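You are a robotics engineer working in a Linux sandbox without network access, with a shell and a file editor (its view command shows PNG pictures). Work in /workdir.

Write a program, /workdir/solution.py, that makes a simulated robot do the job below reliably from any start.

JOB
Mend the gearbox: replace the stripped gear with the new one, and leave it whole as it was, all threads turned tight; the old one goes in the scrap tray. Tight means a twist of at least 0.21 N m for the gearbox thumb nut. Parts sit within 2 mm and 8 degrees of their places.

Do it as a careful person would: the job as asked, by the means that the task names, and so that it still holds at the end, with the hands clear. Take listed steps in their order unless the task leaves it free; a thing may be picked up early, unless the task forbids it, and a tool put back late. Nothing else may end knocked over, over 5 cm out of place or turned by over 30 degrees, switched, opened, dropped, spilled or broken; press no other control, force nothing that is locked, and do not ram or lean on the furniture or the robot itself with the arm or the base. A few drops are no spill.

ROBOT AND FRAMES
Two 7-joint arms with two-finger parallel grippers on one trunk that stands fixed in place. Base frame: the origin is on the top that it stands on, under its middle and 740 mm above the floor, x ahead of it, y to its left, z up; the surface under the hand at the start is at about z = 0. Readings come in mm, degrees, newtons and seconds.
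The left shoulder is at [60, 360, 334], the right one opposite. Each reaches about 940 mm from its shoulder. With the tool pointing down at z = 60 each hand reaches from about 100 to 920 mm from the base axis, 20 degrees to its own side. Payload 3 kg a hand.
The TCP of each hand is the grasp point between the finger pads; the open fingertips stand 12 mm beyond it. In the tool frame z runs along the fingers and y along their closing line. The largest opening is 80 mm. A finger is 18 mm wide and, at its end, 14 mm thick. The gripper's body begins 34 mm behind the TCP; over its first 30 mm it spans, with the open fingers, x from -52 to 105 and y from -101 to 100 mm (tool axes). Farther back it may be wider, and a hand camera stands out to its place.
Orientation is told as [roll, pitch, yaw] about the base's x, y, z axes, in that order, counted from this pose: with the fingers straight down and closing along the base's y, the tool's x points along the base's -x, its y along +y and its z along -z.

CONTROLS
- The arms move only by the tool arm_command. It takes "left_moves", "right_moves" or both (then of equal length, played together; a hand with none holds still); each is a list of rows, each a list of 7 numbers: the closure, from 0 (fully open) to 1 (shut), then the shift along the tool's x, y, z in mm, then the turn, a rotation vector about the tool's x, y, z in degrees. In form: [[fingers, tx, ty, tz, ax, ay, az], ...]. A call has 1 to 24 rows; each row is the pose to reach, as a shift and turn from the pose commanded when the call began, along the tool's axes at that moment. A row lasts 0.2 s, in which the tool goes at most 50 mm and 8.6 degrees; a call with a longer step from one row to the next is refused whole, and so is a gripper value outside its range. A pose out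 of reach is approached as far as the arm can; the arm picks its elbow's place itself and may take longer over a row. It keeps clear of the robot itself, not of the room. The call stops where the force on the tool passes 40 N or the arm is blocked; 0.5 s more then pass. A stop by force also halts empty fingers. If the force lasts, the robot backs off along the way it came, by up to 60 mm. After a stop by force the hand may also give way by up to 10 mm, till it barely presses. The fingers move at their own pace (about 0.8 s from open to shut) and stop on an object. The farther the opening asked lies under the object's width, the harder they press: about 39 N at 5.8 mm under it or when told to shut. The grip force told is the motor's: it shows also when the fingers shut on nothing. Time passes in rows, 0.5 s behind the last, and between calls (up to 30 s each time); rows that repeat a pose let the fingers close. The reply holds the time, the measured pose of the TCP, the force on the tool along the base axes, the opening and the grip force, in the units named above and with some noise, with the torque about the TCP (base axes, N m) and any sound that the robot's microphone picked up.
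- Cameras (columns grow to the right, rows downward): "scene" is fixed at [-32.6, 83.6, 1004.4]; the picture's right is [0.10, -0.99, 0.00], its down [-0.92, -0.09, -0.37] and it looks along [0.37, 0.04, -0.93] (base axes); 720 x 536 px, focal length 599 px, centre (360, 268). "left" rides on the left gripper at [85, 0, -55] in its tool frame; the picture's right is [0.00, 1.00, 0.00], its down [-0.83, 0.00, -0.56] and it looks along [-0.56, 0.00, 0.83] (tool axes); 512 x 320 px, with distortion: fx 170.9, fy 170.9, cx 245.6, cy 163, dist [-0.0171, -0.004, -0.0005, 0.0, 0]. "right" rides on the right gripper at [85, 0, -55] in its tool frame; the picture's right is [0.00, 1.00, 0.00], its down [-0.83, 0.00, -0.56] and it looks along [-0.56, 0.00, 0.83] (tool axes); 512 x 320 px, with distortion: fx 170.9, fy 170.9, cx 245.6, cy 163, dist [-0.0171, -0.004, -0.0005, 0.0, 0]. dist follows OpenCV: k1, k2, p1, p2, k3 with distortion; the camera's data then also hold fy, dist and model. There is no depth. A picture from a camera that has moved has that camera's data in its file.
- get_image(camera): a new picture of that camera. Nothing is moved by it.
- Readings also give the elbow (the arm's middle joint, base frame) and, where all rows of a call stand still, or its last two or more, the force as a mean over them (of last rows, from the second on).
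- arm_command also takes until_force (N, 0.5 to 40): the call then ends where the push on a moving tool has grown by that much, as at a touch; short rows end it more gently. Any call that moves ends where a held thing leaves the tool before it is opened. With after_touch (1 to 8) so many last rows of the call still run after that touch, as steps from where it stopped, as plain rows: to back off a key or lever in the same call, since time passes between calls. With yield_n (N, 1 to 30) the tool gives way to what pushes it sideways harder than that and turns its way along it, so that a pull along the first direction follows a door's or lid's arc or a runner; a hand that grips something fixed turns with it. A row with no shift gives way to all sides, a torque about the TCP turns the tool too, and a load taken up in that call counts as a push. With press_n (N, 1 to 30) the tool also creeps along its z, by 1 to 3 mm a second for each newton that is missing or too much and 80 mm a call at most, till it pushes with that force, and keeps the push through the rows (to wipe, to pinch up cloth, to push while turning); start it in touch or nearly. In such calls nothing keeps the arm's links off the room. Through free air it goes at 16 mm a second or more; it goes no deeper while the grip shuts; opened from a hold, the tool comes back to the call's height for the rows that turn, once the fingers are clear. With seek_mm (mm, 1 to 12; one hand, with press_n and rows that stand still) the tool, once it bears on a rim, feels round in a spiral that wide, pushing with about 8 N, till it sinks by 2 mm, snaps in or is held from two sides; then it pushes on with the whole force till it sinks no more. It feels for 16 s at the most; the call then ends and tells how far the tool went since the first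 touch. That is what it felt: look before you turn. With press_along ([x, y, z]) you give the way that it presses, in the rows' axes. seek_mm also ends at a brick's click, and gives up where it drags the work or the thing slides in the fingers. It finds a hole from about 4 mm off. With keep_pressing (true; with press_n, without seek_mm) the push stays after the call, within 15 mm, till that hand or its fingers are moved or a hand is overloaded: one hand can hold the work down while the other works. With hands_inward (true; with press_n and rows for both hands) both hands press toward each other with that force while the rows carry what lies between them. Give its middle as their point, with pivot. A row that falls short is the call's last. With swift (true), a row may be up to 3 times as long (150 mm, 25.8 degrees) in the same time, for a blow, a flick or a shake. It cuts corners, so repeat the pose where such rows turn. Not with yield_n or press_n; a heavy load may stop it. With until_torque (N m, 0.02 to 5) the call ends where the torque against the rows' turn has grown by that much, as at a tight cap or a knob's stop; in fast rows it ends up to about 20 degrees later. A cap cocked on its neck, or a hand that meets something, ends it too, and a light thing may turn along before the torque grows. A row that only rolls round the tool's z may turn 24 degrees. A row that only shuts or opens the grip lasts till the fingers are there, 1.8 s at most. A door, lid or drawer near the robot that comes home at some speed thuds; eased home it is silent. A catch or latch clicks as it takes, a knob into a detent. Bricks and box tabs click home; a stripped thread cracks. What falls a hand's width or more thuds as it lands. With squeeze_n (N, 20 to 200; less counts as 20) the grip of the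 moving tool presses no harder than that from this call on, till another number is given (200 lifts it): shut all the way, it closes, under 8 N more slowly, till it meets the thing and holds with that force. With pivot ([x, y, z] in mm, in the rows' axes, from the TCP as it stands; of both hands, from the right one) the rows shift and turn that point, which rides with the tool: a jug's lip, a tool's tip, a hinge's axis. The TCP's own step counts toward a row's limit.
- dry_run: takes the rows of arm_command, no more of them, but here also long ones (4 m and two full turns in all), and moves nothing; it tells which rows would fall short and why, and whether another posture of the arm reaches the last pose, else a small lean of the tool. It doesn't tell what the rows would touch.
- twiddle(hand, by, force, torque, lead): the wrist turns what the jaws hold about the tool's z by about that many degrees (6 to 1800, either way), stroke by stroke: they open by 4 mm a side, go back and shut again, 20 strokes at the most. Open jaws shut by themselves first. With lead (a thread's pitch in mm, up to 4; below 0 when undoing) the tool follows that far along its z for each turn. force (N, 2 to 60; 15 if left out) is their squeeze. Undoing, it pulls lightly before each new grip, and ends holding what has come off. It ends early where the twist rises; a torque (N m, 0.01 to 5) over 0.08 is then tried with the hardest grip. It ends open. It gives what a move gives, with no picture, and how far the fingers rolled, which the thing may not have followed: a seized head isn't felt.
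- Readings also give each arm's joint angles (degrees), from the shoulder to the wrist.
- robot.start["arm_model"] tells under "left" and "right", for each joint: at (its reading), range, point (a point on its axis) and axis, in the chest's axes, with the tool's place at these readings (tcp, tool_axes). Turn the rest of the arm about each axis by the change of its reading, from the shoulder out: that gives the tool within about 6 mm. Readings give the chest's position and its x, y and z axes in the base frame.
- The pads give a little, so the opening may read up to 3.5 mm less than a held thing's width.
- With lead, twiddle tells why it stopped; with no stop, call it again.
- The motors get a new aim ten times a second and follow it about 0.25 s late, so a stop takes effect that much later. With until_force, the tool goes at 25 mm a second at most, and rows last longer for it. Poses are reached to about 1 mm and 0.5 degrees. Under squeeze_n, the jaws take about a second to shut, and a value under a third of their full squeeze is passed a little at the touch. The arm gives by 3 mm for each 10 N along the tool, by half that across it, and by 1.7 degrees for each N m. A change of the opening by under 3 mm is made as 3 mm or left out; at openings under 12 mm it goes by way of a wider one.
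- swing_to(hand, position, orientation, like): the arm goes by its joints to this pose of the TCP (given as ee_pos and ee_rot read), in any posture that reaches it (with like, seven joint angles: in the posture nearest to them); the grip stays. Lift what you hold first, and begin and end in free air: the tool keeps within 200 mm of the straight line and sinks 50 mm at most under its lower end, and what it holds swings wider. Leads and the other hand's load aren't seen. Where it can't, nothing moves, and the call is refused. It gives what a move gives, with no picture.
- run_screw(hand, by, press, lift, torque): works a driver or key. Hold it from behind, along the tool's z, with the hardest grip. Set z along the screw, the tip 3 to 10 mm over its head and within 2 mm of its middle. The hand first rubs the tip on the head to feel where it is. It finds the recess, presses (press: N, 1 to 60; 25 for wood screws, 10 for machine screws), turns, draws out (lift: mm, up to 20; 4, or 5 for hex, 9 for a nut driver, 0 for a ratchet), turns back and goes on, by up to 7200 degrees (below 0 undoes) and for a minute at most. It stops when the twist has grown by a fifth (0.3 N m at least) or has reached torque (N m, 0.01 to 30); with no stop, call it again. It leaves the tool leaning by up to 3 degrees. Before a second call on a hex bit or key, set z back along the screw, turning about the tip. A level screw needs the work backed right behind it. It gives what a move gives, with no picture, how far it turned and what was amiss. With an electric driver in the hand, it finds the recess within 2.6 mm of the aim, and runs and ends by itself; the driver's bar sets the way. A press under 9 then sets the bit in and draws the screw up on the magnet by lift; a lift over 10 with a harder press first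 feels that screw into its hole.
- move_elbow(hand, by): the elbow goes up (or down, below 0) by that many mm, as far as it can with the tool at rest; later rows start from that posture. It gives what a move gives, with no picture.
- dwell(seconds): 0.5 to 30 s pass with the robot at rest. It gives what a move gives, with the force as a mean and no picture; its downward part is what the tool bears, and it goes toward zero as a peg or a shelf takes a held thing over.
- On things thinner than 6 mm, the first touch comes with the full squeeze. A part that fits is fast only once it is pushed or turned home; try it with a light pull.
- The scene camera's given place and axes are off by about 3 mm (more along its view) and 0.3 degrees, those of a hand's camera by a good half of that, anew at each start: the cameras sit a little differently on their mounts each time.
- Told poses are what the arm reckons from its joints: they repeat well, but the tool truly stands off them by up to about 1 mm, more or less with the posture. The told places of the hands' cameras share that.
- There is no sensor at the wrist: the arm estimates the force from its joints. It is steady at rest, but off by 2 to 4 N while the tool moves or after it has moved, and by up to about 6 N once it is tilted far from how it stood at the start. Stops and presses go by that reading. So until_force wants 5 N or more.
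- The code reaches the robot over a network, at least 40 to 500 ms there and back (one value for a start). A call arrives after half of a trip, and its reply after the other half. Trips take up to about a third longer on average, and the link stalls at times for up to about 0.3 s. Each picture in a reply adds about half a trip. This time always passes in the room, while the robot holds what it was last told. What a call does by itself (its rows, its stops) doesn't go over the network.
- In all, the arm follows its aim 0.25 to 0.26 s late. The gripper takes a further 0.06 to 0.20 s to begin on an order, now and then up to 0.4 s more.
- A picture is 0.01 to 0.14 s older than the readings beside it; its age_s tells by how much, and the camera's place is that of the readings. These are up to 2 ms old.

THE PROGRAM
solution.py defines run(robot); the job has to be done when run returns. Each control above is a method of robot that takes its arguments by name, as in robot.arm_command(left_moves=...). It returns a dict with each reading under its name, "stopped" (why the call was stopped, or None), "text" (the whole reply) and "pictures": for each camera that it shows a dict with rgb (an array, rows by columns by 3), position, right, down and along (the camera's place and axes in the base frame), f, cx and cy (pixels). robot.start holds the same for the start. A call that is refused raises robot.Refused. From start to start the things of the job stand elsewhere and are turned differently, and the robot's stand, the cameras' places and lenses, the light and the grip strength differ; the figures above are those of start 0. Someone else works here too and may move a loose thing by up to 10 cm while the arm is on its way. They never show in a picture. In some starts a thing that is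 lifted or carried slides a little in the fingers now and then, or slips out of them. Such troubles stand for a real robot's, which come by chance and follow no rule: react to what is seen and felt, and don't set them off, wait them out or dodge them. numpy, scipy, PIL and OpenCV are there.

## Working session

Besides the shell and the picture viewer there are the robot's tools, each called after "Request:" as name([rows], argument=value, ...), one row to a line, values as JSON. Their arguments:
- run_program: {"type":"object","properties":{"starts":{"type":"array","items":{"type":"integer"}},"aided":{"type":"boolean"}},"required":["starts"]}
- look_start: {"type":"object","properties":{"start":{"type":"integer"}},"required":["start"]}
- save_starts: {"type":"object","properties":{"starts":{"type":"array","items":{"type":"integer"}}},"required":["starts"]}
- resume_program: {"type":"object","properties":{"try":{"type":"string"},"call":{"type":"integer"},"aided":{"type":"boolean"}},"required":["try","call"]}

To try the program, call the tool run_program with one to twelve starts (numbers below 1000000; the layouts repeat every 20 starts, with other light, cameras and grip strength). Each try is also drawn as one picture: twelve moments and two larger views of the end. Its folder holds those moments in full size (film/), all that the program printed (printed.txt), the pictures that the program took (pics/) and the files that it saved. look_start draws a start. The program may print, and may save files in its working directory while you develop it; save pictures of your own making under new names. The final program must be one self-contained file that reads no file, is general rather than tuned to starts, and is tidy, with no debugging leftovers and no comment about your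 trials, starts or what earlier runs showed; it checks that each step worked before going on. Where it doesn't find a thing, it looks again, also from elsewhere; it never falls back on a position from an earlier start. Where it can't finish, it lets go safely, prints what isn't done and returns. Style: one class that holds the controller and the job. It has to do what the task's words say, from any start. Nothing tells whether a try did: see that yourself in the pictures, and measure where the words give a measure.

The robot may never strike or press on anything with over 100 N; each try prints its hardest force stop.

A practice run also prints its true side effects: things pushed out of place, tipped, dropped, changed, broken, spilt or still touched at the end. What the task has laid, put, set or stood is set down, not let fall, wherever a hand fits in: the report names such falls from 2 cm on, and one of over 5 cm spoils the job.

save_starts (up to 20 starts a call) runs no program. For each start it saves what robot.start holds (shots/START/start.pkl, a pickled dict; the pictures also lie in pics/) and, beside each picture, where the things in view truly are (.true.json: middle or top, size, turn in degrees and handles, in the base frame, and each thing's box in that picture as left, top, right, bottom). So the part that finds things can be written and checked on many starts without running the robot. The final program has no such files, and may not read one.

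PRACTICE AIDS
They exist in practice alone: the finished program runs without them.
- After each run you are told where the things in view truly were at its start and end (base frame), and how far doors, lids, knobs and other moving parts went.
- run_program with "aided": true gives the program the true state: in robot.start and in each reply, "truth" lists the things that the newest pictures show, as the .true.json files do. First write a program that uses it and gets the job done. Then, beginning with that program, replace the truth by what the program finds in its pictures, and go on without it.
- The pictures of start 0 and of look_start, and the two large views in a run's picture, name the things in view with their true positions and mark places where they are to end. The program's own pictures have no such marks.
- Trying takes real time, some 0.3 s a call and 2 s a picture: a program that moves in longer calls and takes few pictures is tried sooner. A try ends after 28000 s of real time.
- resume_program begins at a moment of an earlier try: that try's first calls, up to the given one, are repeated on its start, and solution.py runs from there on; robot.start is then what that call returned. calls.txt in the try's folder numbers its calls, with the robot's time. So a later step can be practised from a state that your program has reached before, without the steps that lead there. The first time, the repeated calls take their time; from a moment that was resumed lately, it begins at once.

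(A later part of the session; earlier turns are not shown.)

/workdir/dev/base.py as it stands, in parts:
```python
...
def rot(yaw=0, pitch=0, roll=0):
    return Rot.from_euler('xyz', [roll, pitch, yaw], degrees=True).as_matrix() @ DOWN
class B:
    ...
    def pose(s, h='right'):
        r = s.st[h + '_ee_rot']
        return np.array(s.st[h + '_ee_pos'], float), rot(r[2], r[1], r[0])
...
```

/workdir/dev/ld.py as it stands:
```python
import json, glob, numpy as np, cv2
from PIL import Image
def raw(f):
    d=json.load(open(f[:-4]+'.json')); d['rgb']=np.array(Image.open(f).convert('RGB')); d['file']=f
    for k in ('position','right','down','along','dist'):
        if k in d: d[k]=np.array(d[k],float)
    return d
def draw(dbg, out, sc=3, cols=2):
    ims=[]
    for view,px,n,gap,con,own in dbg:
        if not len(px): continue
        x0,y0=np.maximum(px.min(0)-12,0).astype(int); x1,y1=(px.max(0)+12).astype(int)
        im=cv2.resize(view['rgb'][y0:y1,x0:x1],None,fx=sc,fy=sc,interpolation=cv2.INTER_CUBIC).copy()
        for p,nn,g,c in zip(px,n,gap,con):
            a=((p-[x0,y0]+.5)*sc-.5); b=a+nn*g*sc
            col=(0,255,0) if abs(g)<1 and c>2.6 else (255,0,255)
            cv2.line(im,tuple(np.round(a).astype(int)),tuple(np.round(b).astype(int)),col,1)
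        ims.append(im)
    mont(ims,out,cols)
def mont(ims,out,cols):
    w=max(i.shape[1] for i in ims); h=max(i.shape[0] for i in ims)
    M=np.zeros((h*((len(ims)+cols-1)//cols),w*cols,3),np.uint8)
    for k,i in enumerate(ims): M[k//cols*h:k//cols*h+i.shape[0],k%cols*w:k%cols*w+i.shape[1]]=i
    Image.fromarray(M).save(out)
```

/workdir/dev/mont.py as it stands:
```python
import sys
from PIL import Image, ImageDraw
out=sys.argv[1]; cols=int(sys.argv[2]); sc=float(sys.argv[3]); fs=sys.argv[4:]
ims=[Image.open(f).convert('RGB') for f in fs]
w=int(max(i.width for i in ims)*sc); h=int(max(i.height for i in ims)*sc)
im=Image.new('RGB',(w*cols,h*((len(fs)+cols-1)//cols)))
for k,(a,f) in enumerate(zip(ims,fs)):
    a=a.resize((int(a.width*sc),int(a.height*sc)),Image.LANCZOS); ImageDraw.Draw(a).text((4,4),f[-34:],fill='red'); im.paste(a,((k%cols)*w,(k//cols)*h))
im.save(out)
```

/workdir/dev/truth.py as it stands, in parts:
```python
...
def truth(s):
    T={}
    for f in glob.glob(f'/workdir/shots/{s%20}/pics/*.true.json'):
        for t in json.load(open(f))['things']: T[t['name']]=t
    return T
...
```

```bash
cd /workdir && cat > dev/vis.py <<'E'
from collections import namedtuple

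import cv2
import numpy as np
from scipy.ndimage import map_coordinates
from scipy.spatial.transform import Rotation

Pose = namedtuple("Pose", "p R")
# An upright block with rounded corners, in its part's frame. edges names what is traced of its top face:
# "none", "far" (where no side shows), "all", "bright" (lighter than its surround) or "hole" (darker).
Solid = namedtuple("Solid", "x y half_x half_y corner bottom top edges teeth phase", defaults=(0, 0.0))


def disc(x, y, radius, bottom, top, edges, teeth=0):
    return Solid(x, y, radius, radius, radius, bottom, top, edges, teeth)


def turn(vector):
    return Rotation.from_rotvec(vector, degrees=True).as_matrix()


def flat(x, y, z, yaw=0.0):
    return Pose(np.array([x, y, z], float), turn([0, 0, yaw]))


def heading(R):
    return np.degrees(np.arctan2(R[1, 0], R[0, 0]))


def direction(degrees):
    return np.stack([np.cos(np.radians(degrees)), np.sin(np.radians(degrees))], -1)


def wrap(angle, period=360.0):
    return (angle + period / 2) % period - period / 2


def at_height(xy, z):
    return np.concatenate([xy, np.full((*np.shape(xy)[:-1], 1), float(z))], -1)


def outside(solid, xy):
    """Signed distance of points from a solid's outline."""
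    q = np.abs(xy - [solid.x, solid.y]) - [solid.half_x, solid.half_y] + solid.corner
    return np.linalg.norm(np.maximum(q, 0), axis=-1) + np.minimum(q.max(-1), 0) - solid.corner


def outline(solid):
    """Points along a solid's outline, with their outward normals."""
    if solid.teeth:
        angles = solid.phase + 360 / solid.teeth * np.arange(solid.teeth)
        out, across = direction(angles), direction(angles + 90)
        marks = [(0.0, 0.0, 0)] + [(drop, side * half, side * 68) for drop, half in ((1.4, 1.2), (2.8, 1.6)) for side in (1, -1)]
        points = np.concatenate([(solid.corner - drop) * out + aside * across for drop, aside, _ in marks])
        return points + [solid.x, solid.y], np.concatenate([direction(angles + lean) for _, _, lean in marks])
    points, angles = [], []
    corners = (np.array([solid.half_x, solid.half_y]) - solid.corner) * [[1, 1], [-1, 1], [-1, -1], [1, -1]]
    bend = int(solid.corner)
    for k in range(4):
        side = corners[(k + 1) % 4] - corners[k]
        straight = int(np.linalg.norm(side) / 3)
        points += [corners[k]] * bend + [corners[k] + side * (i + 0.5) / straight for i in range(straight)]
        angles += [90 * (k + (i + 0.5) / bend) for i in range(bend)] + [90 * (k + 1)] * straight
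    normals = direction(np.array(angles))
    return np.array(points) + solid.corner * normals + [solid.x, solid.y], normals


def camera(view, mount):
    """Place and axes (rows: right, down, along) of a picture's camera, corrected by its mounting error."""
    axes = view["axes"]
    return view["position"] + mount[:3] @ axes, turn(mount[3:]).T @ axes


def project(view, mount, points):
    place, axes = camera(view, mount)
    local = (points - place) @ axes.T
    x, y = np.moveaxis(np.clip(local[..., :2] / np.maximum(local[..., 2:], 1.0), -2.2, 2.2), -1, 0)
    k1, k2, p1, p2, k3 = view.get("dist", np.zeros(5))
    r2 = np.minimum(x * x + y * y, 4.5)
    radial = 1 + r2 * (k1 + r2 * (k2 + r2 * k3))
    u = x * radial + 2 * p1 * x * y + p2 * (r2 + 2 * x * x)
    v = y * radial + p1 * (r2 + 2 * y * y) + 2 * p2 * x * y
    return np.stack([view["f"] * u + view["cx"], view.get("fy", view["f"]) * v + view["cy"]], -1)


def sample(image, pixels):
    """Interpolated values of an image at an array of pixel positions; zero outside it."""
    if image.ndim == 3:
        return np.stack([sample(image[..., c], pixels) for c in range(image.shape[2])], -1)
    return map_coordinates(image, [pixels[..., 1], pixels[..., 0]], order=1)


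def hidden(solids, points, eye):
    """Which points (in the part's frame) are covered by these solids, as seen from eye."""
    covered = np.zeros(len(points), bool)
    for solid in solids:
        if solid.edges != "hole":
            for z in np.linspace(solid.bottom, solid.top, 7):
                crossing = points + (eye - points) * ((z - points[:, 2:]) / (eye[2] - points[:, 2:]))
                covered |= (z > points[:, 2] + 0.5) & (outside(solid, crossing[:, :2]) < 1.5)
    return covered


def traced(solids, index, eye):
    """The edge points of one solid that show from eye, and their outward normals, in the part's frame."""
    solid = solids[index]
    xy, normals = outline(solid)
    side_shown = ((eye[:2] - xy) * normals).sum(1) * (solid.top - solid.bottom) / max(eye[2] - solid.top, 1)
    keep = {"far": side_shown < 0, "all": (side_shown < 0.3) | (side_shown > 2.5)}.get(solid.edges, True)
    points = at_height(xy, solid.top)
    keep = keep & ~hidden(solids, points, eye)
    return points[keep], at_height(normals, 0)[keep]


def nearest_edges(view, pixels, normals, reach, edges):
    """Offset along each normal to the clearest edge nearby, and how far that edge is to be trusted."""
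    steps = np.arange(-reach - 1.5, reach + 1.51, 0.5)
    line = pixels[:, None] + steps[None, :, None] * normals[:, None]
    tangents = normals[:, None, ::-1] * [1, -1]
    profile = sum(sample(view["lab"], line + side * tangents) for side in (-0.7, 0, 0.7)) / 3
    change = profile[:, 4:] - profile[:, :-4]
    slope = np.linalg.norm(change, axis=2)
    before, here, after, steps = slope[:, :-2], slope[:, 1:-1], slope[:, 2:], steps[3:-3]
    polarity = {"bright": -1, "hole": 1}.get(edges, 0)
    peaks = (here >= before) & (here >= after) & (polarity * change[:, 1:-1, 0] >= 0)
    best = np.arange(len(pixels)), (peaks * np.sqrt(here) * np.exp(-0.5 * (steps / reach) ** 2)).argmax(1)
    between = 0.25 * (before - after) / np.minimum(before - 2 * here + after, -1e-6)
    return steps[best[1]] + between[best].clip(-0.5, 0.5), peaks[best] * np.clip((here[best] - 2) / 6, 0, 1)


def fit(views, solids, pose, slack, mount, mount_slack=np.zeros(6), reaches=(6, 4, 3, 2, 1.5, 1.5), debug=None):
    """Move a part's pose (and the camera's mounting error) until its edges lie on those in the pictures.

    slack is how far the pose may be off along and about the part's own axes. Returns the pose, the
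    mounting error and, for each solid, the share of its edge points that were found in place."""
    spread = np.concatenate([slack, mount_slack]).clip(1e-4)
    x = np.zeros(12)

    def posed(x):
        return Pose(pose.p + pose.R @ x[:3], pose.R @ turn(x[3:6]))

    def pixels_at(view, x, points):
        p, R = posed(x)
        return project(view, mount + x[6:], points @ R.T + p)

    for reach in reaches:
        found = []
        if debug is not None: debug.clear()
        for view in views:
            p, R = posed(x)
            eye = (camera(view, mount + x[6:])[0] - p) @ R
            for i, solid in enumerate(solids):
                if solid.edges == "none" or (solid.teeth and reach > 2):
                    continue
                points, outward = traced(solids, i, eye)
                clear = sample(view["clear"], pixels_at(view, x, points)) > 0.9
                points, outward = points[clear], outward[clear]
                pixels = pixels_at(view, x, points)
                along = pixels_at(view, x, points + 0.1 * np.cross([0, 0, 1], outward)) - pixels
                normals = along[:, ::-1] * [-1, 1] / np.linalg.norm(along, axis=1, keepdims=True).clip(1e-9)
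                gap, trust = nearest_edges(view, pixels, normals, reach, solid.edges)
                slopes = [((pixels_at(view, x + 0.01 * d, points) - pixels) * normals).sum(1) / 0.01 for d in np.eye(12)]
                found.append(np.column_stack([gap, trust, np.full(len(gap), i), *slopes]))
                if debug is not None: debug.append((view, pixels, normals, gap, trust, i))
        found = np.concatenate(found)
        gap, trust, owner, slopes = *found[:, :3].T, found[:, 3:]
        step = np.zeros(12)
        for scale in reach * np.array([1, 0.7, 0.5, 0.4, 0.3, 0.3]):
            weight = trust / (1 + ((gap - slopes @ step) / scale) ** 2) ** 2
            step = np.linalg.solve(slopes.T @ (weight[:, None] * slopes) + np.diag(spread ** -2.0),
                                   slopes.T @ (weight * gap) - x / spread ** 2)
        x = x + step
    good = (np.abs(gap - slopes @ step) < 1.0) & (trust > 0.1)
    return posed(x), mount + x[6:], np.array([good[owner == i].sum() / max((owner == i).sum(), 8) for i in range(len(solids))])


def tooth_phase(views, solids, index, pose, mount):
    """Angle of a gear's teeth in its part's frame, and how clearly they show (0 to 1)."""
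    gear, total, energy = solids[index], 0j, 1e-9
    angles = np.arange(0, 360, 360 / (12 * gear.teeth))
    ring = at_height([gear.x, gear.y] + (gear.corner - 2.2) * direction(angles), gear.top)
    for view in views:
        pixels = project(view, mount, ring @ pose.R.T + pose.p)
        eye = (camera(view, mount)[0] - pose.p) @ pose.R
        seen = (sample(view["clear"], pixels) > 0.9) & ~hidden(solids, ring, eye)
        light = sample(view["lab"][..., 0], pixels)
        ripple = (light - uniform_filter1d(light, 12, mode="wrap")) * seen
        total += ripple @ np.exp(1j * np.radians(angles) * gear.teeth)
        energy += np.abs(ripple).sum()
    return np.degrees(np.angle(total)) / gear.teeth, abs(total) / energy


from scipy.ndimage import uniform_filter1d


def prepared(picture, opening=80.0):
    """A picture with its Lab colours and a mask of what the hand itself leaves clear."""
    view = dict(picture, position=np.asarray(picture["position"], float))
    u, _, vt = np.linalg.svd(np.array([view["right"], view["down"], view["along"]], float))
    view["axes"] = u @ vt
    rgb = cv2.GaussianBlur(view["rgb"].astype(np.float32) / 255, (0, 0), 0.6)
    view["lab"] = cv2.cvtColor(rgb, cv2.COLOR_RGB2Lab)
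    view["clear"] = np.zeros(rgb.shape[:2], np.float32)
    view["clear"][5:205, 5:-5] = 1
    return view
E
python - <<'E'
s=open('/workdir/dev/ld.py').read()
a=s.index('def draw'); b=s.index('def mont')
s=s[:a]+'''def drawn(dbg, sc=3):
    ims=[]; views=[]
    for d in dbg:
        if not any(d[0] is v for v in views): views.append(d[0])
    for view in views:
        px,n,gap,con=[np.concatenate([d[k] for d in dbg if d[0] is view]) for k in (1,2,3,4)]
        if not len(px): continue
        x0,y0=np.maximum(px.min(0)-12,0).astype(int); x1,y1=(px.max(0)+12).astype(int)
        im=cv2.resize(view['rgb'][y0:y1,x0:x1],None,fx=sc,fy=sc,interpolation=cv2.INTER_CUBIC).copy()
        for p,nn,g,c in zip(px,n,gap,con):
            a=((p-[x0,y0]+.5)*sc-.5); b=a+nn*g*sc
            col=(0,255,0) if abs(g)<1 and c>.1 else (255,0,255)
            cv2.line(im,tuple(np.round(a).astype(int)),tuple(np.round(b).astype(int)),col,1); cv2.circle(im,tuple(np.round(a).astype(int)),1,col,-1)
        ims.append(im)
    return ims
def draw(dbg,out,sc=3,cols=2): mont(drawn(dbg,sc),out,cols)
'''+s[b:]
open('/workdir/dev/ld.py','w').write(s)
E
cat > dev/t1.py <<'E'
import sys; sys.path.insert(0,'/workdir/dev')
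from vis import *; from ld import *; from truth import truth
np.set_printoptions(precision=2,suppress=True,linewidth=200)
BOX=[Solid(-12,0,85,50,2,0,36,'far'), disc(-52,0,20,60,66,'bright'), disc(-52,0,30,40,52,'none',28), disc(38,0,16,40,52,'none',14)]
TOP=[Solid(0,0,13.2,47.3,5,62,70,'all'), disc(0,0,13.9,70,84,'all'),disc(0,0,26,40,52,'none')]
MS=np.array([1.5,1.5,1.5,.3,.3,.3])
sets={}
for s in (1,2,3,4,8,9,11,12,13,16,17,18):
    fs=sorted(glob.glob(f'/workdir/runs/011_start{s}/pics/0[0-9][0-9]_[lr]*.png'))[2:]
    vs=[prepared(raw(f)) for f in fs]
    c=truth(s)['gearbox thumb nut']
    sets[s]=([v for v in vs if 165<v['position'][2]<180 and np.linalg.norm(v['position'][:2]-c['centre'][:2])<60][:3],flat(*c['centre'][:2],0,c['yaw']+180))
if __name__=='__main__':
  for s,(vs,P) in sets.items():
    dbg=[]
    Q,m,g=fit(vs,BOX+TOP,P,[5,5,0,0,0,3],np.zeros(6),MS)
    ph=[tooth_phase(vs,BOX+TOP,i,Q,m) for i in (2,3)]
    B=BOX[:3]+[BOX[3]._replace(edges='bright',phase=ph[1][0])]
    Q,m,g=fit(vs,B+TOP,P,[5,5,0,0,0,3],np.zeros(6),MS,debug=dbg)
    print(s,Q.p-P.p,'%.2f'%(heading(Q.R)-heading(P.R)),m,g,np.array(ph).ravel())
    M=B+[s._replace(edges='none') for s in TOP]
    Q2,m2,g=fit(vs,M,P,[5,5,0,0,0,3],np.zeros(6),MS)
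    print('    ',*[np.r_[(Q1:=fit([v],M,P,[5,5,0,0,0,3],m)[0]).p[:2]-Q.p[:2],heading(Q1.R)-heading(Q.R)] for v in vs],'barecal',(Q2.p-Q.p)[:2],(m2-m)[:3])
    if s==11: draw(dbg,'/tmp/d.png')
E
python dev/t1.py
```

```text
1 [-0.49  0.21 -0.  ] -0.37 [ 0.67  0.19 -1.67 -0.2  -0.07 -0.08] [0.98 0.45 0.   0.86 0.99 0.96 0.  ] [  6.15   0.37 -12.75   0.68]
     [-0.04  0.05  0.08] [-0.13  0.13 -0.01] [ 0.23  0.07 -0.31] barecal [ 0.08 -0.  ] [0.14 1.29 0.1 ]
2 [ 0.06 -0.17 -0.  ] -0.13 [-0.53 -0.24 -1.85 -0.1   0.15  0.12] [0.97 0.45 0.   0.9  0.98 0.98 0.  ] [  6.09   0.35 -12.76   0.67]
     [-0.39 -0.07  0.21] [-0.2   0.33  0.02] [ 0.14 -0.05 -0.25] barecal [ 0.05 -0.02] [0.34 1.28 0.07]
3 [-1.4   0.79  0.  ] -0.62 [ 0.73 -1.45  2.55 -0.27 -0.19 -0.16] [0.99 0.29 0.   0.59 0.98 0.96 0.  ] [-6.33  0.65 12.65  0.52]
     [-0.1  -0.24  0.05] [-0.19 -1.06 -0.14] [ 0.26 -0.18 -0.36] barecal [-0.15 -0.49] [0.33 1.79 0.06]
4 [ 0.57  0.15 -0.  ] -0.02 [ 1.16 -0.6  -1.35 -0.09  0.03 -0.02] [0.92 0.44 0.   0.84 0.95 0.98 0.  ] [  5.96   0.38 -12.77   0.71]
     [-0.15  0.    0.17] [-0.13  0.04 -0.12] [ 0.2 -0.2 -0.2] barecal [-0.13 -0.08] [-0.18  0.73 -0.12]
8 [ 1.13 -2.18  0.  ] -0.39 [-1.38 -1.48  2.15 -0.4  -0.07 -0.  ] [0.98 0.33 0.   0.55 0.99 0.98 0.  ] [-6.3   0.64 12.61  0.51]
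     [-0.09 -0.2   0.02] [-0.31 -1.13 -0.  ] [ 0.34 -0.38 -0.28] barecal [-0.19 -0.55] [0.58 1.63 0.11]
9 [ 0.52 -0.91 -0.  ] -0.50 [ 0.94 -0.77 -2.03 -0.13  0.   -0.03] [1.   0.35 0.   0.63 0.97 0.97 0.  ] [-6.27  0.63 12.83  0.55]
     [-0.05 -0.17  0.09] [ 0.03  0.35 -0.02] [ 0.37 -0.31 -0.39] barecal [-0.22 -0.1 ] [-0.03 -0.42 -0.49]
11 [-0.36  0.75  0.  ] -0.15 [ 2.62  1.12  1.32 -0.2   0.15 -0.02] [0.95 0.31 0.   0.64 0.97 0.94 0.  ] [ -6.26   0.65 -12.84   0.54]
     [ 0.01 -0.17  0.12] [-0.4  -1.06 -0.06] [ 0.38 -0.41 -0.36] barecal [-0.1  -0.49] [-0.03  1.6   0.18]
12 [-0.68 -0.32 -0.  ] 0.05 [ 0.69  0.27 -0.42 -0.14  0.07  0.03] [0.97 0.46 0.   0.8  0.97 0.96 0.  ] [  5.95   0.36 -12.79   0.69]
     [-0.06  0.03  0.13] [-0.2   0.13  0.02] [ 0.23 -0.04 -0.27] barecal [-0.03  0.06] [ 0.48  1.01 -0.08]
13 [-0.01 -0.5   0.  ] 0.01 [-1.78 -2.22 -0.89 -0.25  0.14  0.15] [0.95 0.46 0.   0.68 0.95 0.96 0.  ] [  6.34   0.55 -12.12   0.62]
     [-0.05  0.05 -0.02] [-0.32  0.2   0.28] [ 0.23  0.2  -0.08] barecal [-0.04 -0.16] [0.41 1.6  0.  ]
16 [-1.27 -0.22 -0.  ] 0.02 [ 1.41  0.35 -0.67 -0.27  0.02 -0.1 ] [0.98 0.31 0.   0.71 0.97 0.97 0.  ] [ -6.29   0.65 -12.84   0.57]
     [-0.47 -0.15  0.25] [-0.07 -0.89  0.02] [ 0.21 -0.08 -0.03] barecal [ 0.17 -0.31] [-0.02  1.55  0.22]
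17 [-1.21 -0.1   0.  ] 0.23 [-0.28 -1.27 -0.08 -0.39 -0.17 -0.08] [0.94 0.35 0.   0.63 0.9  0.91 0.  ] [-6.23  0.67 12.72  0.49]
     [-0.49 -0.83  0.08] [-0.22 -0.51 -0.11] [ 0.17 -0.6  -0.28] barecal [-0.43 -0.45] [ 0.44  1.04 -0.24]
18 [-1.3   0.88  0.  ] 0.02 [ 0.76  1.46  1.76 -0.29 -0.07 -0.07] [0.99 0.33 0.   0.74 0.98 0.99 0.  ] [-6.32  0.63 12.73  0.57]
     [-0.1  -0.01  0.05] [-0.41 -1.26 -0.05] [ 0.18 -0.18 -0.22] barecal [-0.16 -0.33] [0.67 1.59 0.14]
```

View /tmp/d.png

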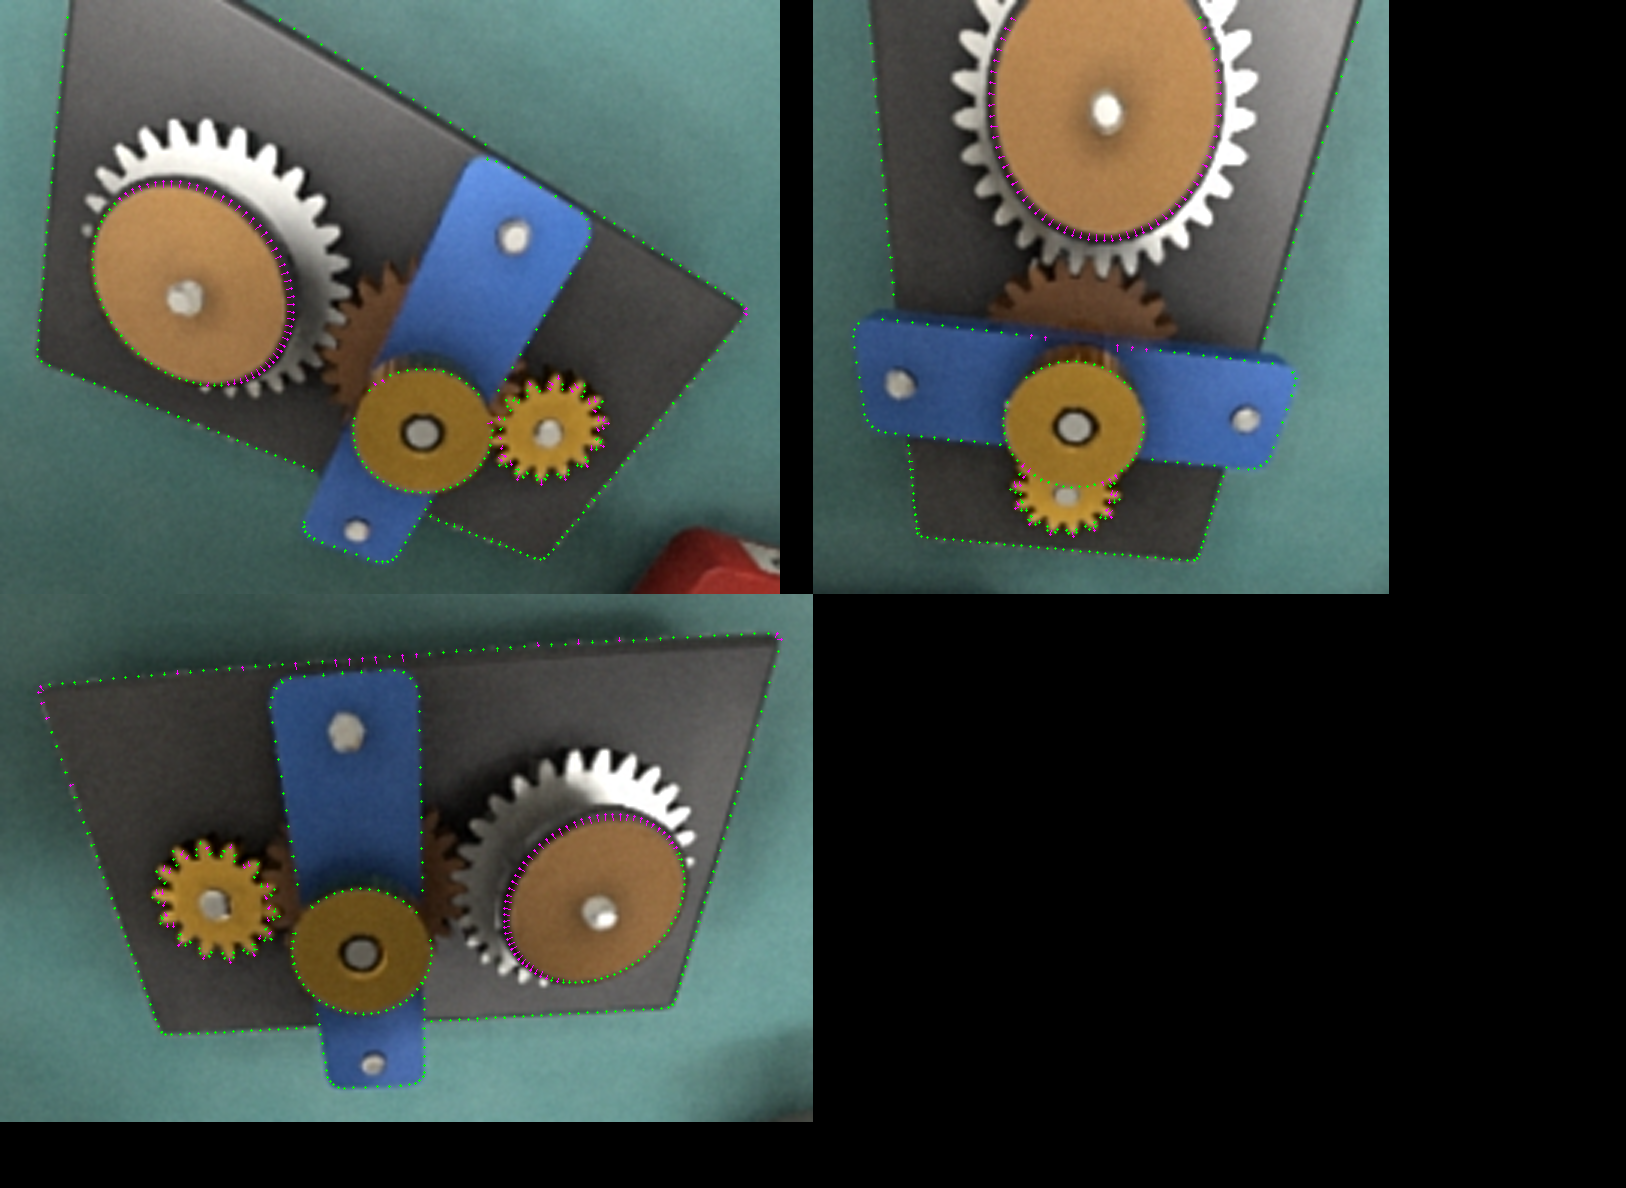

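```bash
cd /workdir/dev && cat > t2.py <<'E'
from t1 import *
from scipy.optimize import least_squares
def shape(obs, solid, keys):
    # obs: (view, mount, pose, pixels)
    rays=[]
    for v,m,P,px in obs:
        K=np.array([[v['f'],0,v['cx']],[0,v['fy'],v['cy']],[0,0,1]])
        u=cv2.undistortPoints(px[:,None],K,v['dist'])[:,0]; pl,ax=camera(v,m)
        rays.append(((pl-P.p)@P.R, np.column_stack([u,np.ones(len(u))])@ax@P.R))
    def mk(x):
        d=dict(zip(keys,x))
        if 'r' in d: r=d.pop('r'); d.update(half_x=r,half_y=r,corner=r)
        return solid._replace(**d)
    def res(x):
        S=mk(x); return np.concatenate([outside(S,(e+d*((S.top-e[2])/d[:,2])[:,None])[:,:2])*120/(e[2]-S.top) for e,d in rays])
    so=least_squares(res,[getattr(solid,'corner' if k=='r' else k) for k in keys],loss='soft_l1',f_scale=.3)
    print(dict(zip(keys,so.x.round(2))),'med %.2f'%np.median(np.abs(so.fun)))
if __name__=='__main__':
  obs=[]
  B=[BOX[0],disc(-52,0,19,60,66,'bright'),BOX[2],BOX[3]._replace(edges='bright',phase=12.86)]
  for s,(vs,P) in sets.items():
    dbg=[]
    Q,m,g=fit(vs,B+TOP,P,[5,5,0,0,0,3],np.zeros(6),MS,debug=dbg)
    obs+=[(v,m,Q,(px+n*gap[:,None])[con>.3]) for v,px,n,gap,con,i in dbg if i==1 and (con>.3).any()]
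    M=B+[s._replace(edges='none') for s in TOP]
    Q2,m2,g2=fit(vs,M,P,[5,5,0,0,0,3],np.zeros(6),MS)
    print(s,g,*[np.r_[(Q1:=fit([v],M,P,[5,5,0,0,0,3],m)[0]).p[:2]-Q.p[:2],heading(Q1.R)-heading(Q.R)] for v in vs],'barecal',(Q2.p-Q.p)[:2],(m2-m)[:3])
  shape(obs,B[1],['x','y','r','top'])
E
python t2.py
```

```text
1 [0.98 0.87 0.   0.84 0.99 0.97 0.  ] [-0.07 -0.27  0.15] [-0.09  0.05  0.05] [ 0.19 -0.05 -0.3 ] barecal [0.03 0.04] [ 0.22  0.9  -0.03]
2 [0.96 0.88 0.   0.87 0.98 0.98 0.  ] [-0.38 -0.35  0.52] [-0.16  0.05  0.07] [ 0.16 -0.12 -0.21] barecal [-0.05 -0.07] [ 0.22  0.34 -0.05]
3 [0.97 0.78 0.   0.58 0.99 0.96 0.  ] [-0.15 -0.45  0.06] [ 0.04 -0.09 -0.08] [ 0.26 -0.28 -0.34] barecal [-0.21 -0.28] [-0.06  0.4  -0.36]
4 [0.9  0.81 0.   0.8  0.94 0.98 0.  ] [-0.15 -0.1   0.21] [-0.13 -0.02 -0.13] [ 0.14 -0.31 -0.29] barecal [-0.18 -0.16] [-0.14  0.17 -0.26]
8 [0.96 0.8  0.   0.54 0.99 0.98 0.  ] [-0.12 -0.33  0.06] [ 0.02 -0.05 -0.02] [ 0.27 -0.44 -0.37] barecal [-0.17 -0.33] [ 0.14  0.55 -0.2 ]
9 [0.99 0.83 0.   0.68 0.99 0.97 0.  ] [-0.13 -0.47  0.09] [-0.25 -0.27 -0.01] [ 0.23 -0.28 -0.42] barecal [-0.14 -0.27] [ 0.01  0.14 -0.22]
11 [0.95 0.85 0.   0.61 0.97 0.95 0.  ] [-0.13 -0.44  0.16] [-0.05 -0.07 -0.01] [ 0.31 -0.34 -0.43] barecal [-0.15 -0.28] [ 0.17  0.17 -0.32]
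12 [0.96 0.84 0.   0.75 0.97 0.96 0.  ] [-0.13 -0.17  0.24] [-0.19  0.07  0.08] [ 0.17 -0.15 -0.24] barecal [-0.1   0.09] [ 0.61  0.42 -0.34]
13 [0.94 0.75 0.   0.72 0.95 0.96 0.  ] [-0.12 -0.14  0.07] [-0.27  0.24  0.31] [ 0.12  0.12 -0.14] barecal [0.01 0.  ] [ 0.45  1.31 -0.27]
16 [0.98 0.83 0.   0.71 0.97 0.96 0.  ] [-0.37 -0.3   0.47] [ 0.03  0.13 -0.03] [ 0.27 -0.31 -0.33] barecal [-0.   -0.16] [ 0.11  0.46 -0.13]
17 [0.93 0.84 0.   0.6  0.92 0.95 0.  ] [-0.16 -0.32  0.07] [0.06 0.12 0.01] [ 0.03 -0.48 -0.5 ] barecal [-0.33 -0.34] [-0.06  0.42 -0.47]
18 [0.98 0.81 0.   0.74 0.99 0.99 0.  ] [-0.2  -0.35  0.12] [ 0.04 -0.18 -0.08] [ 0.2  -0.37 -0.36] barecal [-0.13 -0.19] [ 0.15  0.22 -0.22]
{'x': np.float64(-52.19), 'y': np.float64(-0.05), 'r': np.float64(19.08), 'top': np.float64(66.84)} med 0.15
```

```bash
cd /workdir/dev && python - <<'E'
import pickle,numpy as np
from base import rot
np.set_printoptions(precision=2,suppress=True,linewidth=200)
for s in range(0,20,2):
    st=pickle.load(open(f'/workdir/shots/{s}/start.pkl','rb'))
    o=[]
    for h in ('left','right'):
        r=st[h+'_ee_rot']; R=rot(r[2],r[1],r[0]); c=st['pictures'][h]
        o+=[(c['position']-st[h+'_ee_pos'])@R, c['along']@R, c['f'],c['cx'],c['cy']]
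    print(s,*o, st['left_ee_pos'], st['right_ee_pos'], st['chest position'])
E
cd /workdir; python dev/mont.py /tmp/m1.png 4 0.9 runs/005_start0/pics/0{45,47,55,63,66,73,77,81,83,85,88,90,93,97}_right.png runs/005_start0/pics/1{00,02,05,07}_right.png runs/005_start0/pics/1{21,23,25,27}_left.png runs/008_start0/pics/1{53,58,65,67,84,90}_right.png
```

```text
0 [ 85.2   -0.26 -55.1 ] [-0.56 -0.    0.83] 170.9 245.6 163.0 [ 84.2   1.2 -55.6] [-0.56 -0.    0.83] 170.9 245.6 163.0 [534.9, 394.0, 335.5] [483.5, -43.6, 259.2] [-0.0, 0.2, 334.0]
2 [ 84.6   0.1 -55.4] [-0.56  0.    0.83] 170.9 245.6 163.0 [ 86.2    1.26 -55.86] [-0.56  0.    0.83] 170.9 245.6 163.0 [484.9, 16.3, 331.8] [448.7, -375.2, 350.1] [-0.0, 0.0, 334.1]
4 [ 84.2   0.5 -55.3] [-0.56  0.    0.83] 170.9 245.6 163.0 [ 86.8   0.5 -55.9] [-0.56 -0.    0.83] 170.9 245.6 163.0 [484.5, 13.7, 328.0] [462.1, -487.6, 313.9] [-0.0, -0.1, 334.2]
6 [ 85.2   0.7 -55.4] [-0.56  0.    0.83] 170.9 245.6 163.0 [ 86.    -0.8  -55.65] [-0.56  0.    0.83] 170.9 245.6 163.0 [541.9, 111.5, 279.9] [471.6, -301.2, 285.3] [0.1, -0.1, 333.9]
8 [ 85.3    0.   -55.15] [-0.56 -0.    0.83] 170.9 245.6 163.0 [ 84.3   -1.35 -55.75] [-0.56 -0.    0.83] 170.9 245.6 163.0 [514.7, 431.3, 312.1] [565.5, -128.5, 251.3] [0.1, 0.1, 333.8]
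10 [ 85.1  -0.5 -55.2] [-0.56  0.    0.83] 170.9 245.6 163.0 [ 84.3   1.5 -55.9] [-0.56 -0.    0.83] 170.9 245.6 163.0 [588.6, 228.4, 290.0] [626.5, -236.5, 339.8] [-0.0, -0.1, 334.0]
12 [ 85.5   0.  -55.2] [-0.56  0.    0.83] 170.9 245.6 163.0 [ 83.7   -0.95 -56.1 ] [-0.56  0.    0.83] 170.9 245.6 163.0 [550.7, 101.4, 294.4] [535.3, -382.3, 300.9] [-0.1, 0.1, 334.0]
14 [ 84.6    0.1  -55.35] [-0.56  0.    0.83] 170.9 245.6 163.0 [ 85.9    0.7  -55.65] [-0.56  0.    0.83] 170.9 245.6 163.0 [616.4, 302.8, 252.2] [534.9, -165.1, 338.1] [0.0, -0.1, 333.8]
16 [ 85.     0.21 -55.15] [-0.56  0.    0.83] 170.9 245.6 163.0 [ 86.4  -0.6 -55.5] [-0.56  0.    0.83] 170.9 245.6 163.0 [415.2, 441.9, 361.0] [541.6, -14.5, 354.2] [0.1, -0.1, 334.1]
18 [ 84.6    0.15 -55.1 ] [-0.56  0.    0.83] 170.9 245.6 163.0 [ 86.3   1.1 -55.9] [-0.56  0.    0.83] 170.9 245.6 163.0 [469.8, 267.3, 345.3] [626.7, -256.5, 293.0] [0.0, 0.1, 334.0]
```

View /tmp/m1.png

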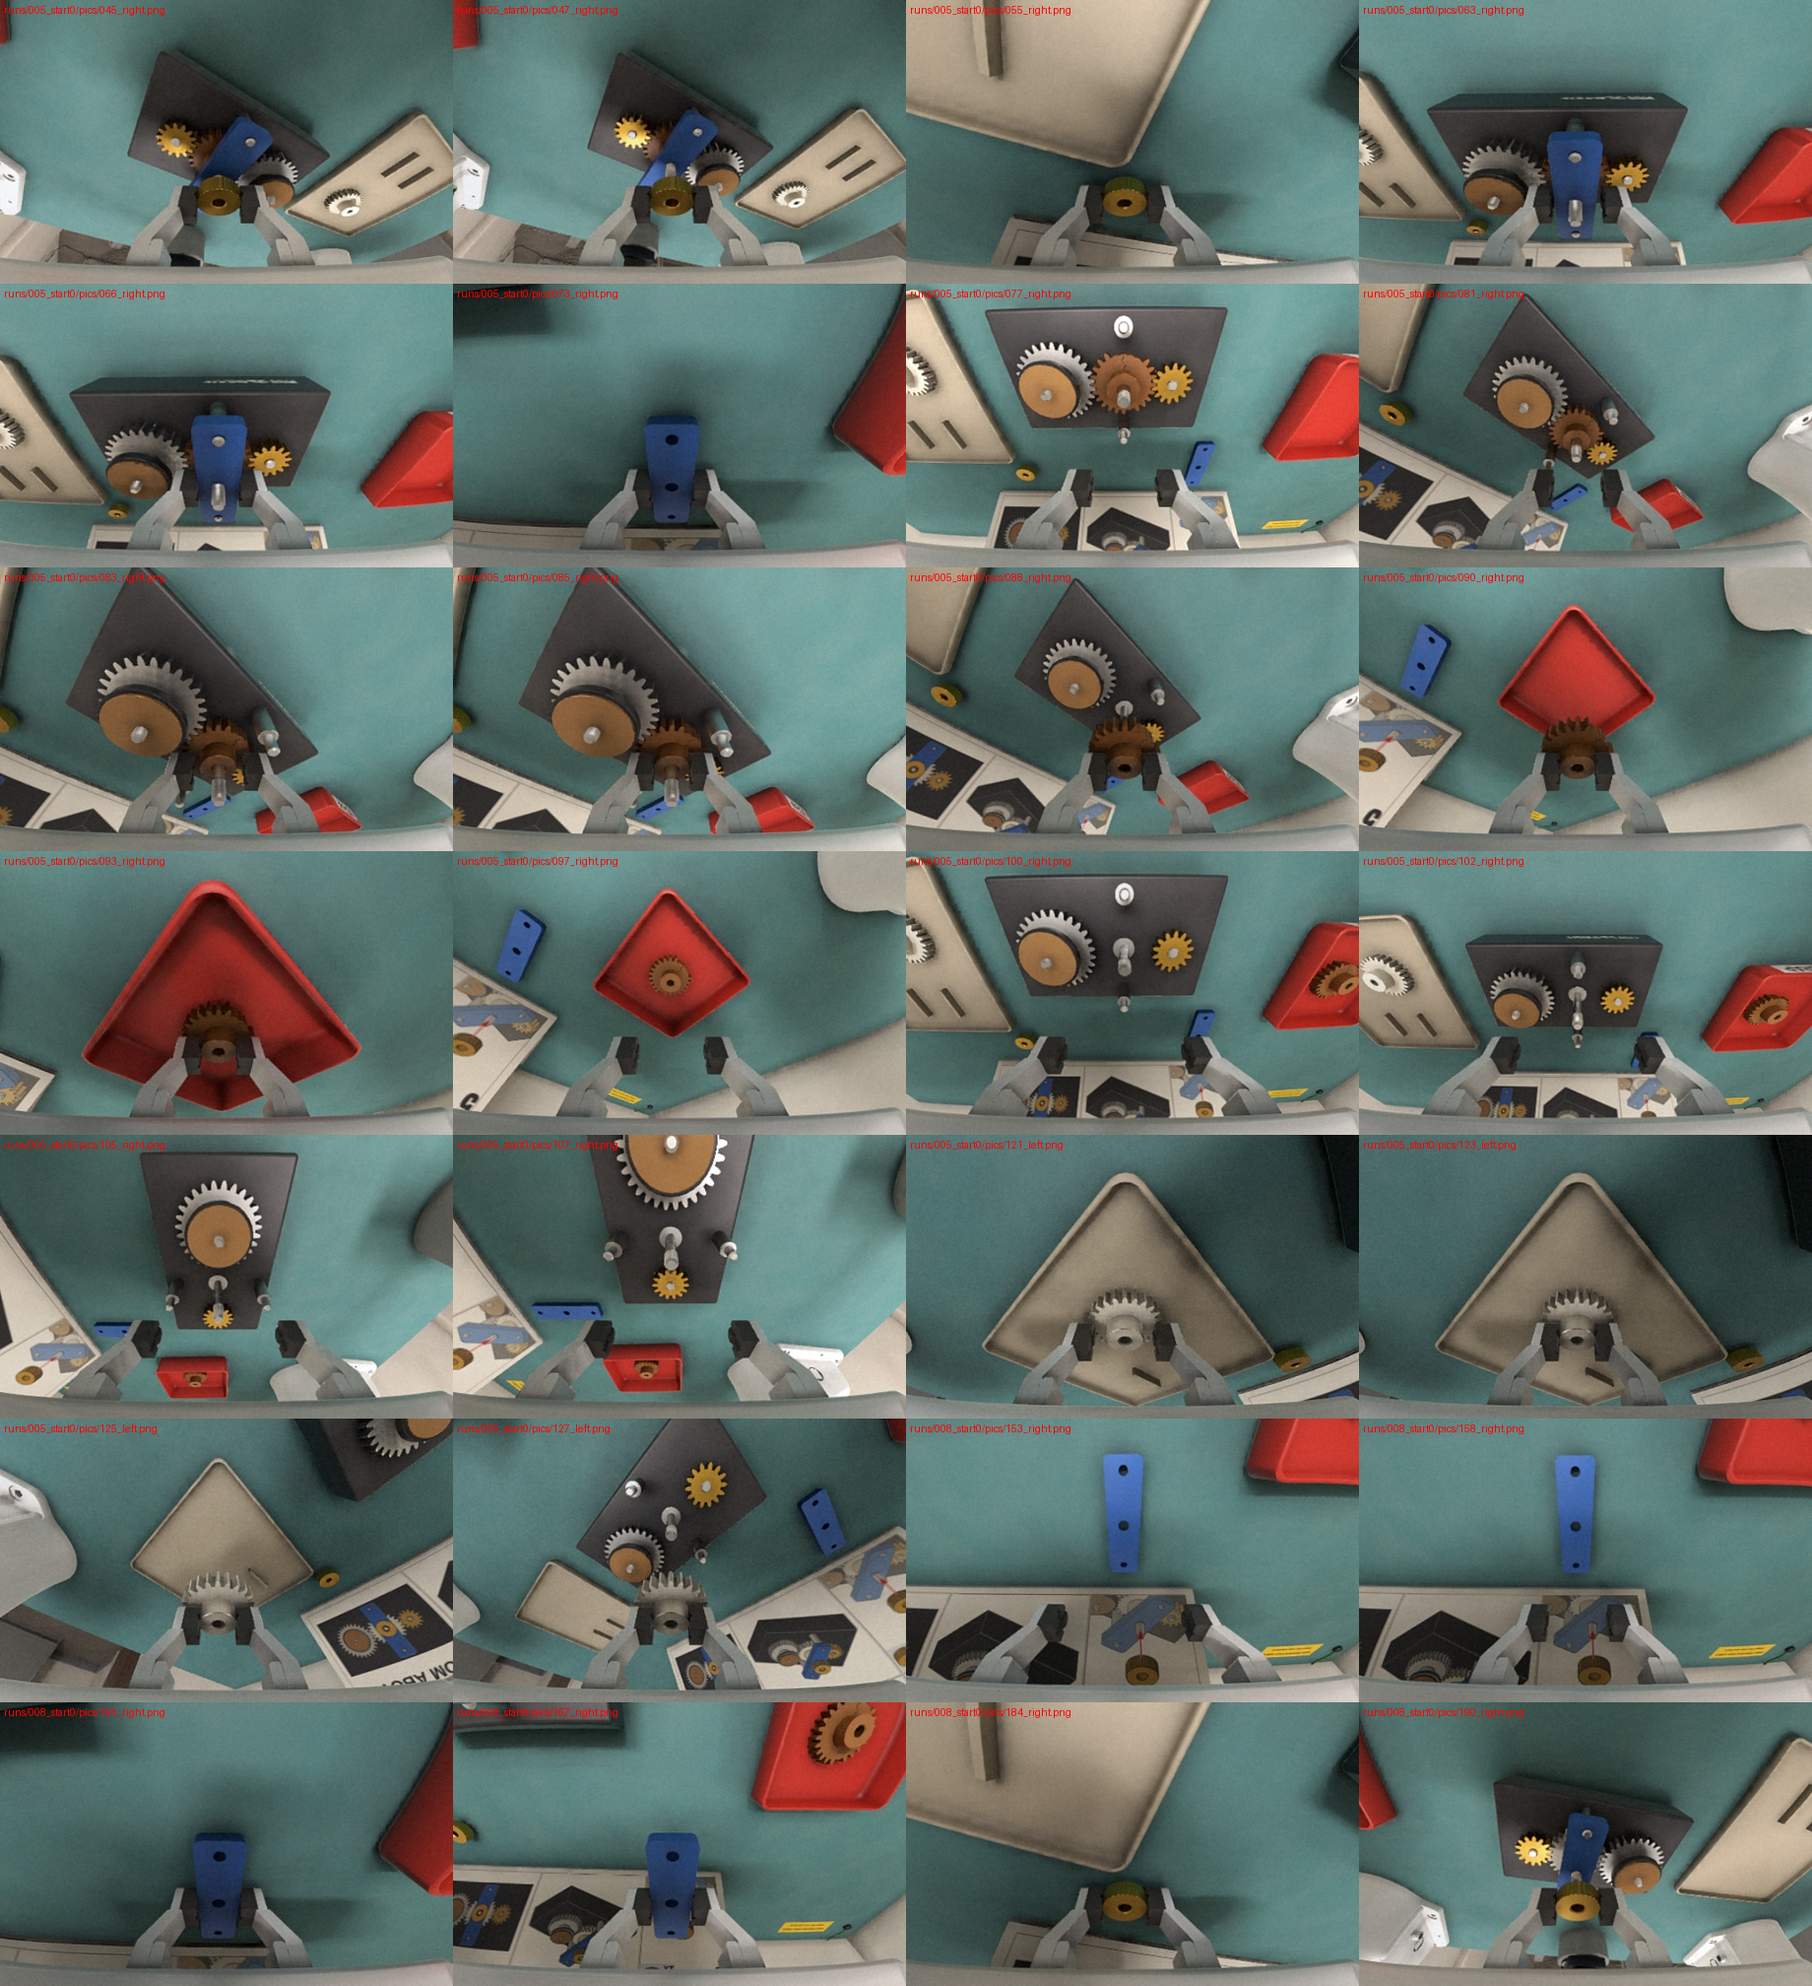

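```bash
cd /workdir/dev && python - <<'E'
import re,glob,numpy as np
from base import rot
from ld import raw
np.set_printoptions(precision=2,suppress=True,linewidth=200)
for s in (8,1,11):
    L=[l for l in open(f'/workdir/runs/011_start{s}/printed.txt') if l.startswith('v t')]
    vs=[raw(f) for f in sorted(glob.glob(f'/workdir/runs/011_start{s}/pics/0[0-9][0-9]_[lr]*.png'))[2:]]
    for l in L:
        p,r=[np.array(eval(x)) for x in re.findall(r'\[[^\]]*\]',l)[:2]]; R=rot(r[2],r[1],r[0])
        v=min(vs,key=lambda v:np.linalg.norm(p+R@[85,0,-55]-v['position']))
        print(s,v['file'][-13:],p,r,(v['position']-p)@R, v['along']@R*100, v['right']@R*100)
E
```

```text
8 011_right.png [290.9  99.9 120.6] [-0.1  0.4  6.3] [ 84.54  -1.37 -55.51] [-56.36   0.29  82.61] [ -0.   100.    -0.35]
8 014_right.png [263.8 128.7 120.5] [ 0.1 -0.4 77.1] [ 85.89  -0.79 -55.5 ] [-56.31  -0.34  82.63] [ -0.54 100.     0.04]
8 016_right.png [223.4 109.8 119.8] [  0.1   0.2 156.7] [ 86.33   0.89 -56.  ] [-56.13  -0.15  82.75] [ -0.15 100.     0.07]
8 019_right.png [408.7 291.  129.7] [ 0.   0.3 19.9] [ 84.73  -1.45 -55.86] [-56.51   0.17  82.5 ] [  0.27 100.    -0.02]
8 /027_left.png [ 325.2 -189.4  130.3] [  0.2   0.3 -44.9] [ 85.71   0.06 -54.75] [-56.67  -0.08  82.39] [  0.02 100.     0.12]
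8 /029_left.png [ 325.1 -190.4   60.1] [ -0.2  -0.5 -44.8] [ 85.93   0.11 -54.75] [-56.4   -0.07  82.58] [ -0.15 100.    -0.02]
8 /031_left.png [ 398.1 -220.5   70.2] [ -0.2   0.3 -60.1] [ 85.97  -0.75 -54.65] [-56.48   0.39  82.51] [  0.18 100.    -0.36]
1 /014_left.png [347.7  19.9 120.3] [0.  0.2 6.5] [ 84.67  -0.34 -55.1 ] [-56.36   0.08  82.61] [ -0.02 100.    -0.11]
1 /017_left.png [327.3 -17.1 119.6] [  0.1  -0.2 -64.2] [ 84.74   0.17 -55.3 ] [-56.13   0.09  82.77] [ -0.03 100.    -0.14]
1 /019_left.png [284.1  -5.1 119.4] [   0.2    0.4 -143.8] [ 85.28   0.36 -55.21] [-56.19   0.09  82.72] [  0.06 100.    -0.07]
1 /022_left.png [ 339.  -237.   129.2] [ -0.3   0.4 -44.8] [ 84.96   0.15 -55.21] [-56.33   0.02  82.62] [ -0.21 100.    -0.16]
1 /024_left.png [ 338.6 -236.9   61. ] [  0.1  -0.1 -45.1] [ 84.83   0.3  -54.95] [-56.16   0.16  82.74] [  0.  100.   -0.2]
1 /026_left.png [ 412.9 -264.2   69.1] [ -0.1   0.4 -60.2] [ 84.85   0.11 -54.91] [-56.37   0.35  82.6 ] [  0.14 100.    -0.33]
11 011_right.png [268.7 156.4 119.8] [ 0.2  0.2 11.3] [ 85.88   0.59 -55.5 ] [-56.3    0.02  82.65] [ 0.03 99.99 -0.01]
11 013_right.png [238.6 186.9 119.7] [-0.1  0.3 81.4] [ 84.54   1.22 -55.86] [-56.15  -0.1   82.75] [ -0.09 100.01   0.06]
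11 016_right.png [200.7 162.4 120.5] [  0.1   0.2 161.2] [ 83.84  -0.28 -55.51] [-56.22   0.02  82.69] [ -0.02 100.    -0.04]
11 018_right.png [399.4 344.2 129.6] [ 0.3  0.1 19.6] [ 86.03   0.74 -55.95] [-56.4   -0.03  82.57] [ -0.01 100.     0.02]
11 /026_left.png [ 324.  -139.7  129.9] [  0.2   0.1 -45.1] [ 85.37   0.18 -54.65] [-56.47  -0.08  82.53] [ -0.07 100.     0.05]
11 /028_left.png [ 325.  -140.1   60.3] [  0.1  -0.1 -45. ] [ 85.61   0.24 -54.55] [-56.32  -0.05  82.63] [ -0.06 100.     0.03]
11 /030_left.png [ 397.6 -169.7   69.6] [ -0.3   0.  -60. ] [ 85.91   0.12 -54.7 ] [-56.28   0.09  82.66] [ -0.01 100.    -0.13]
```

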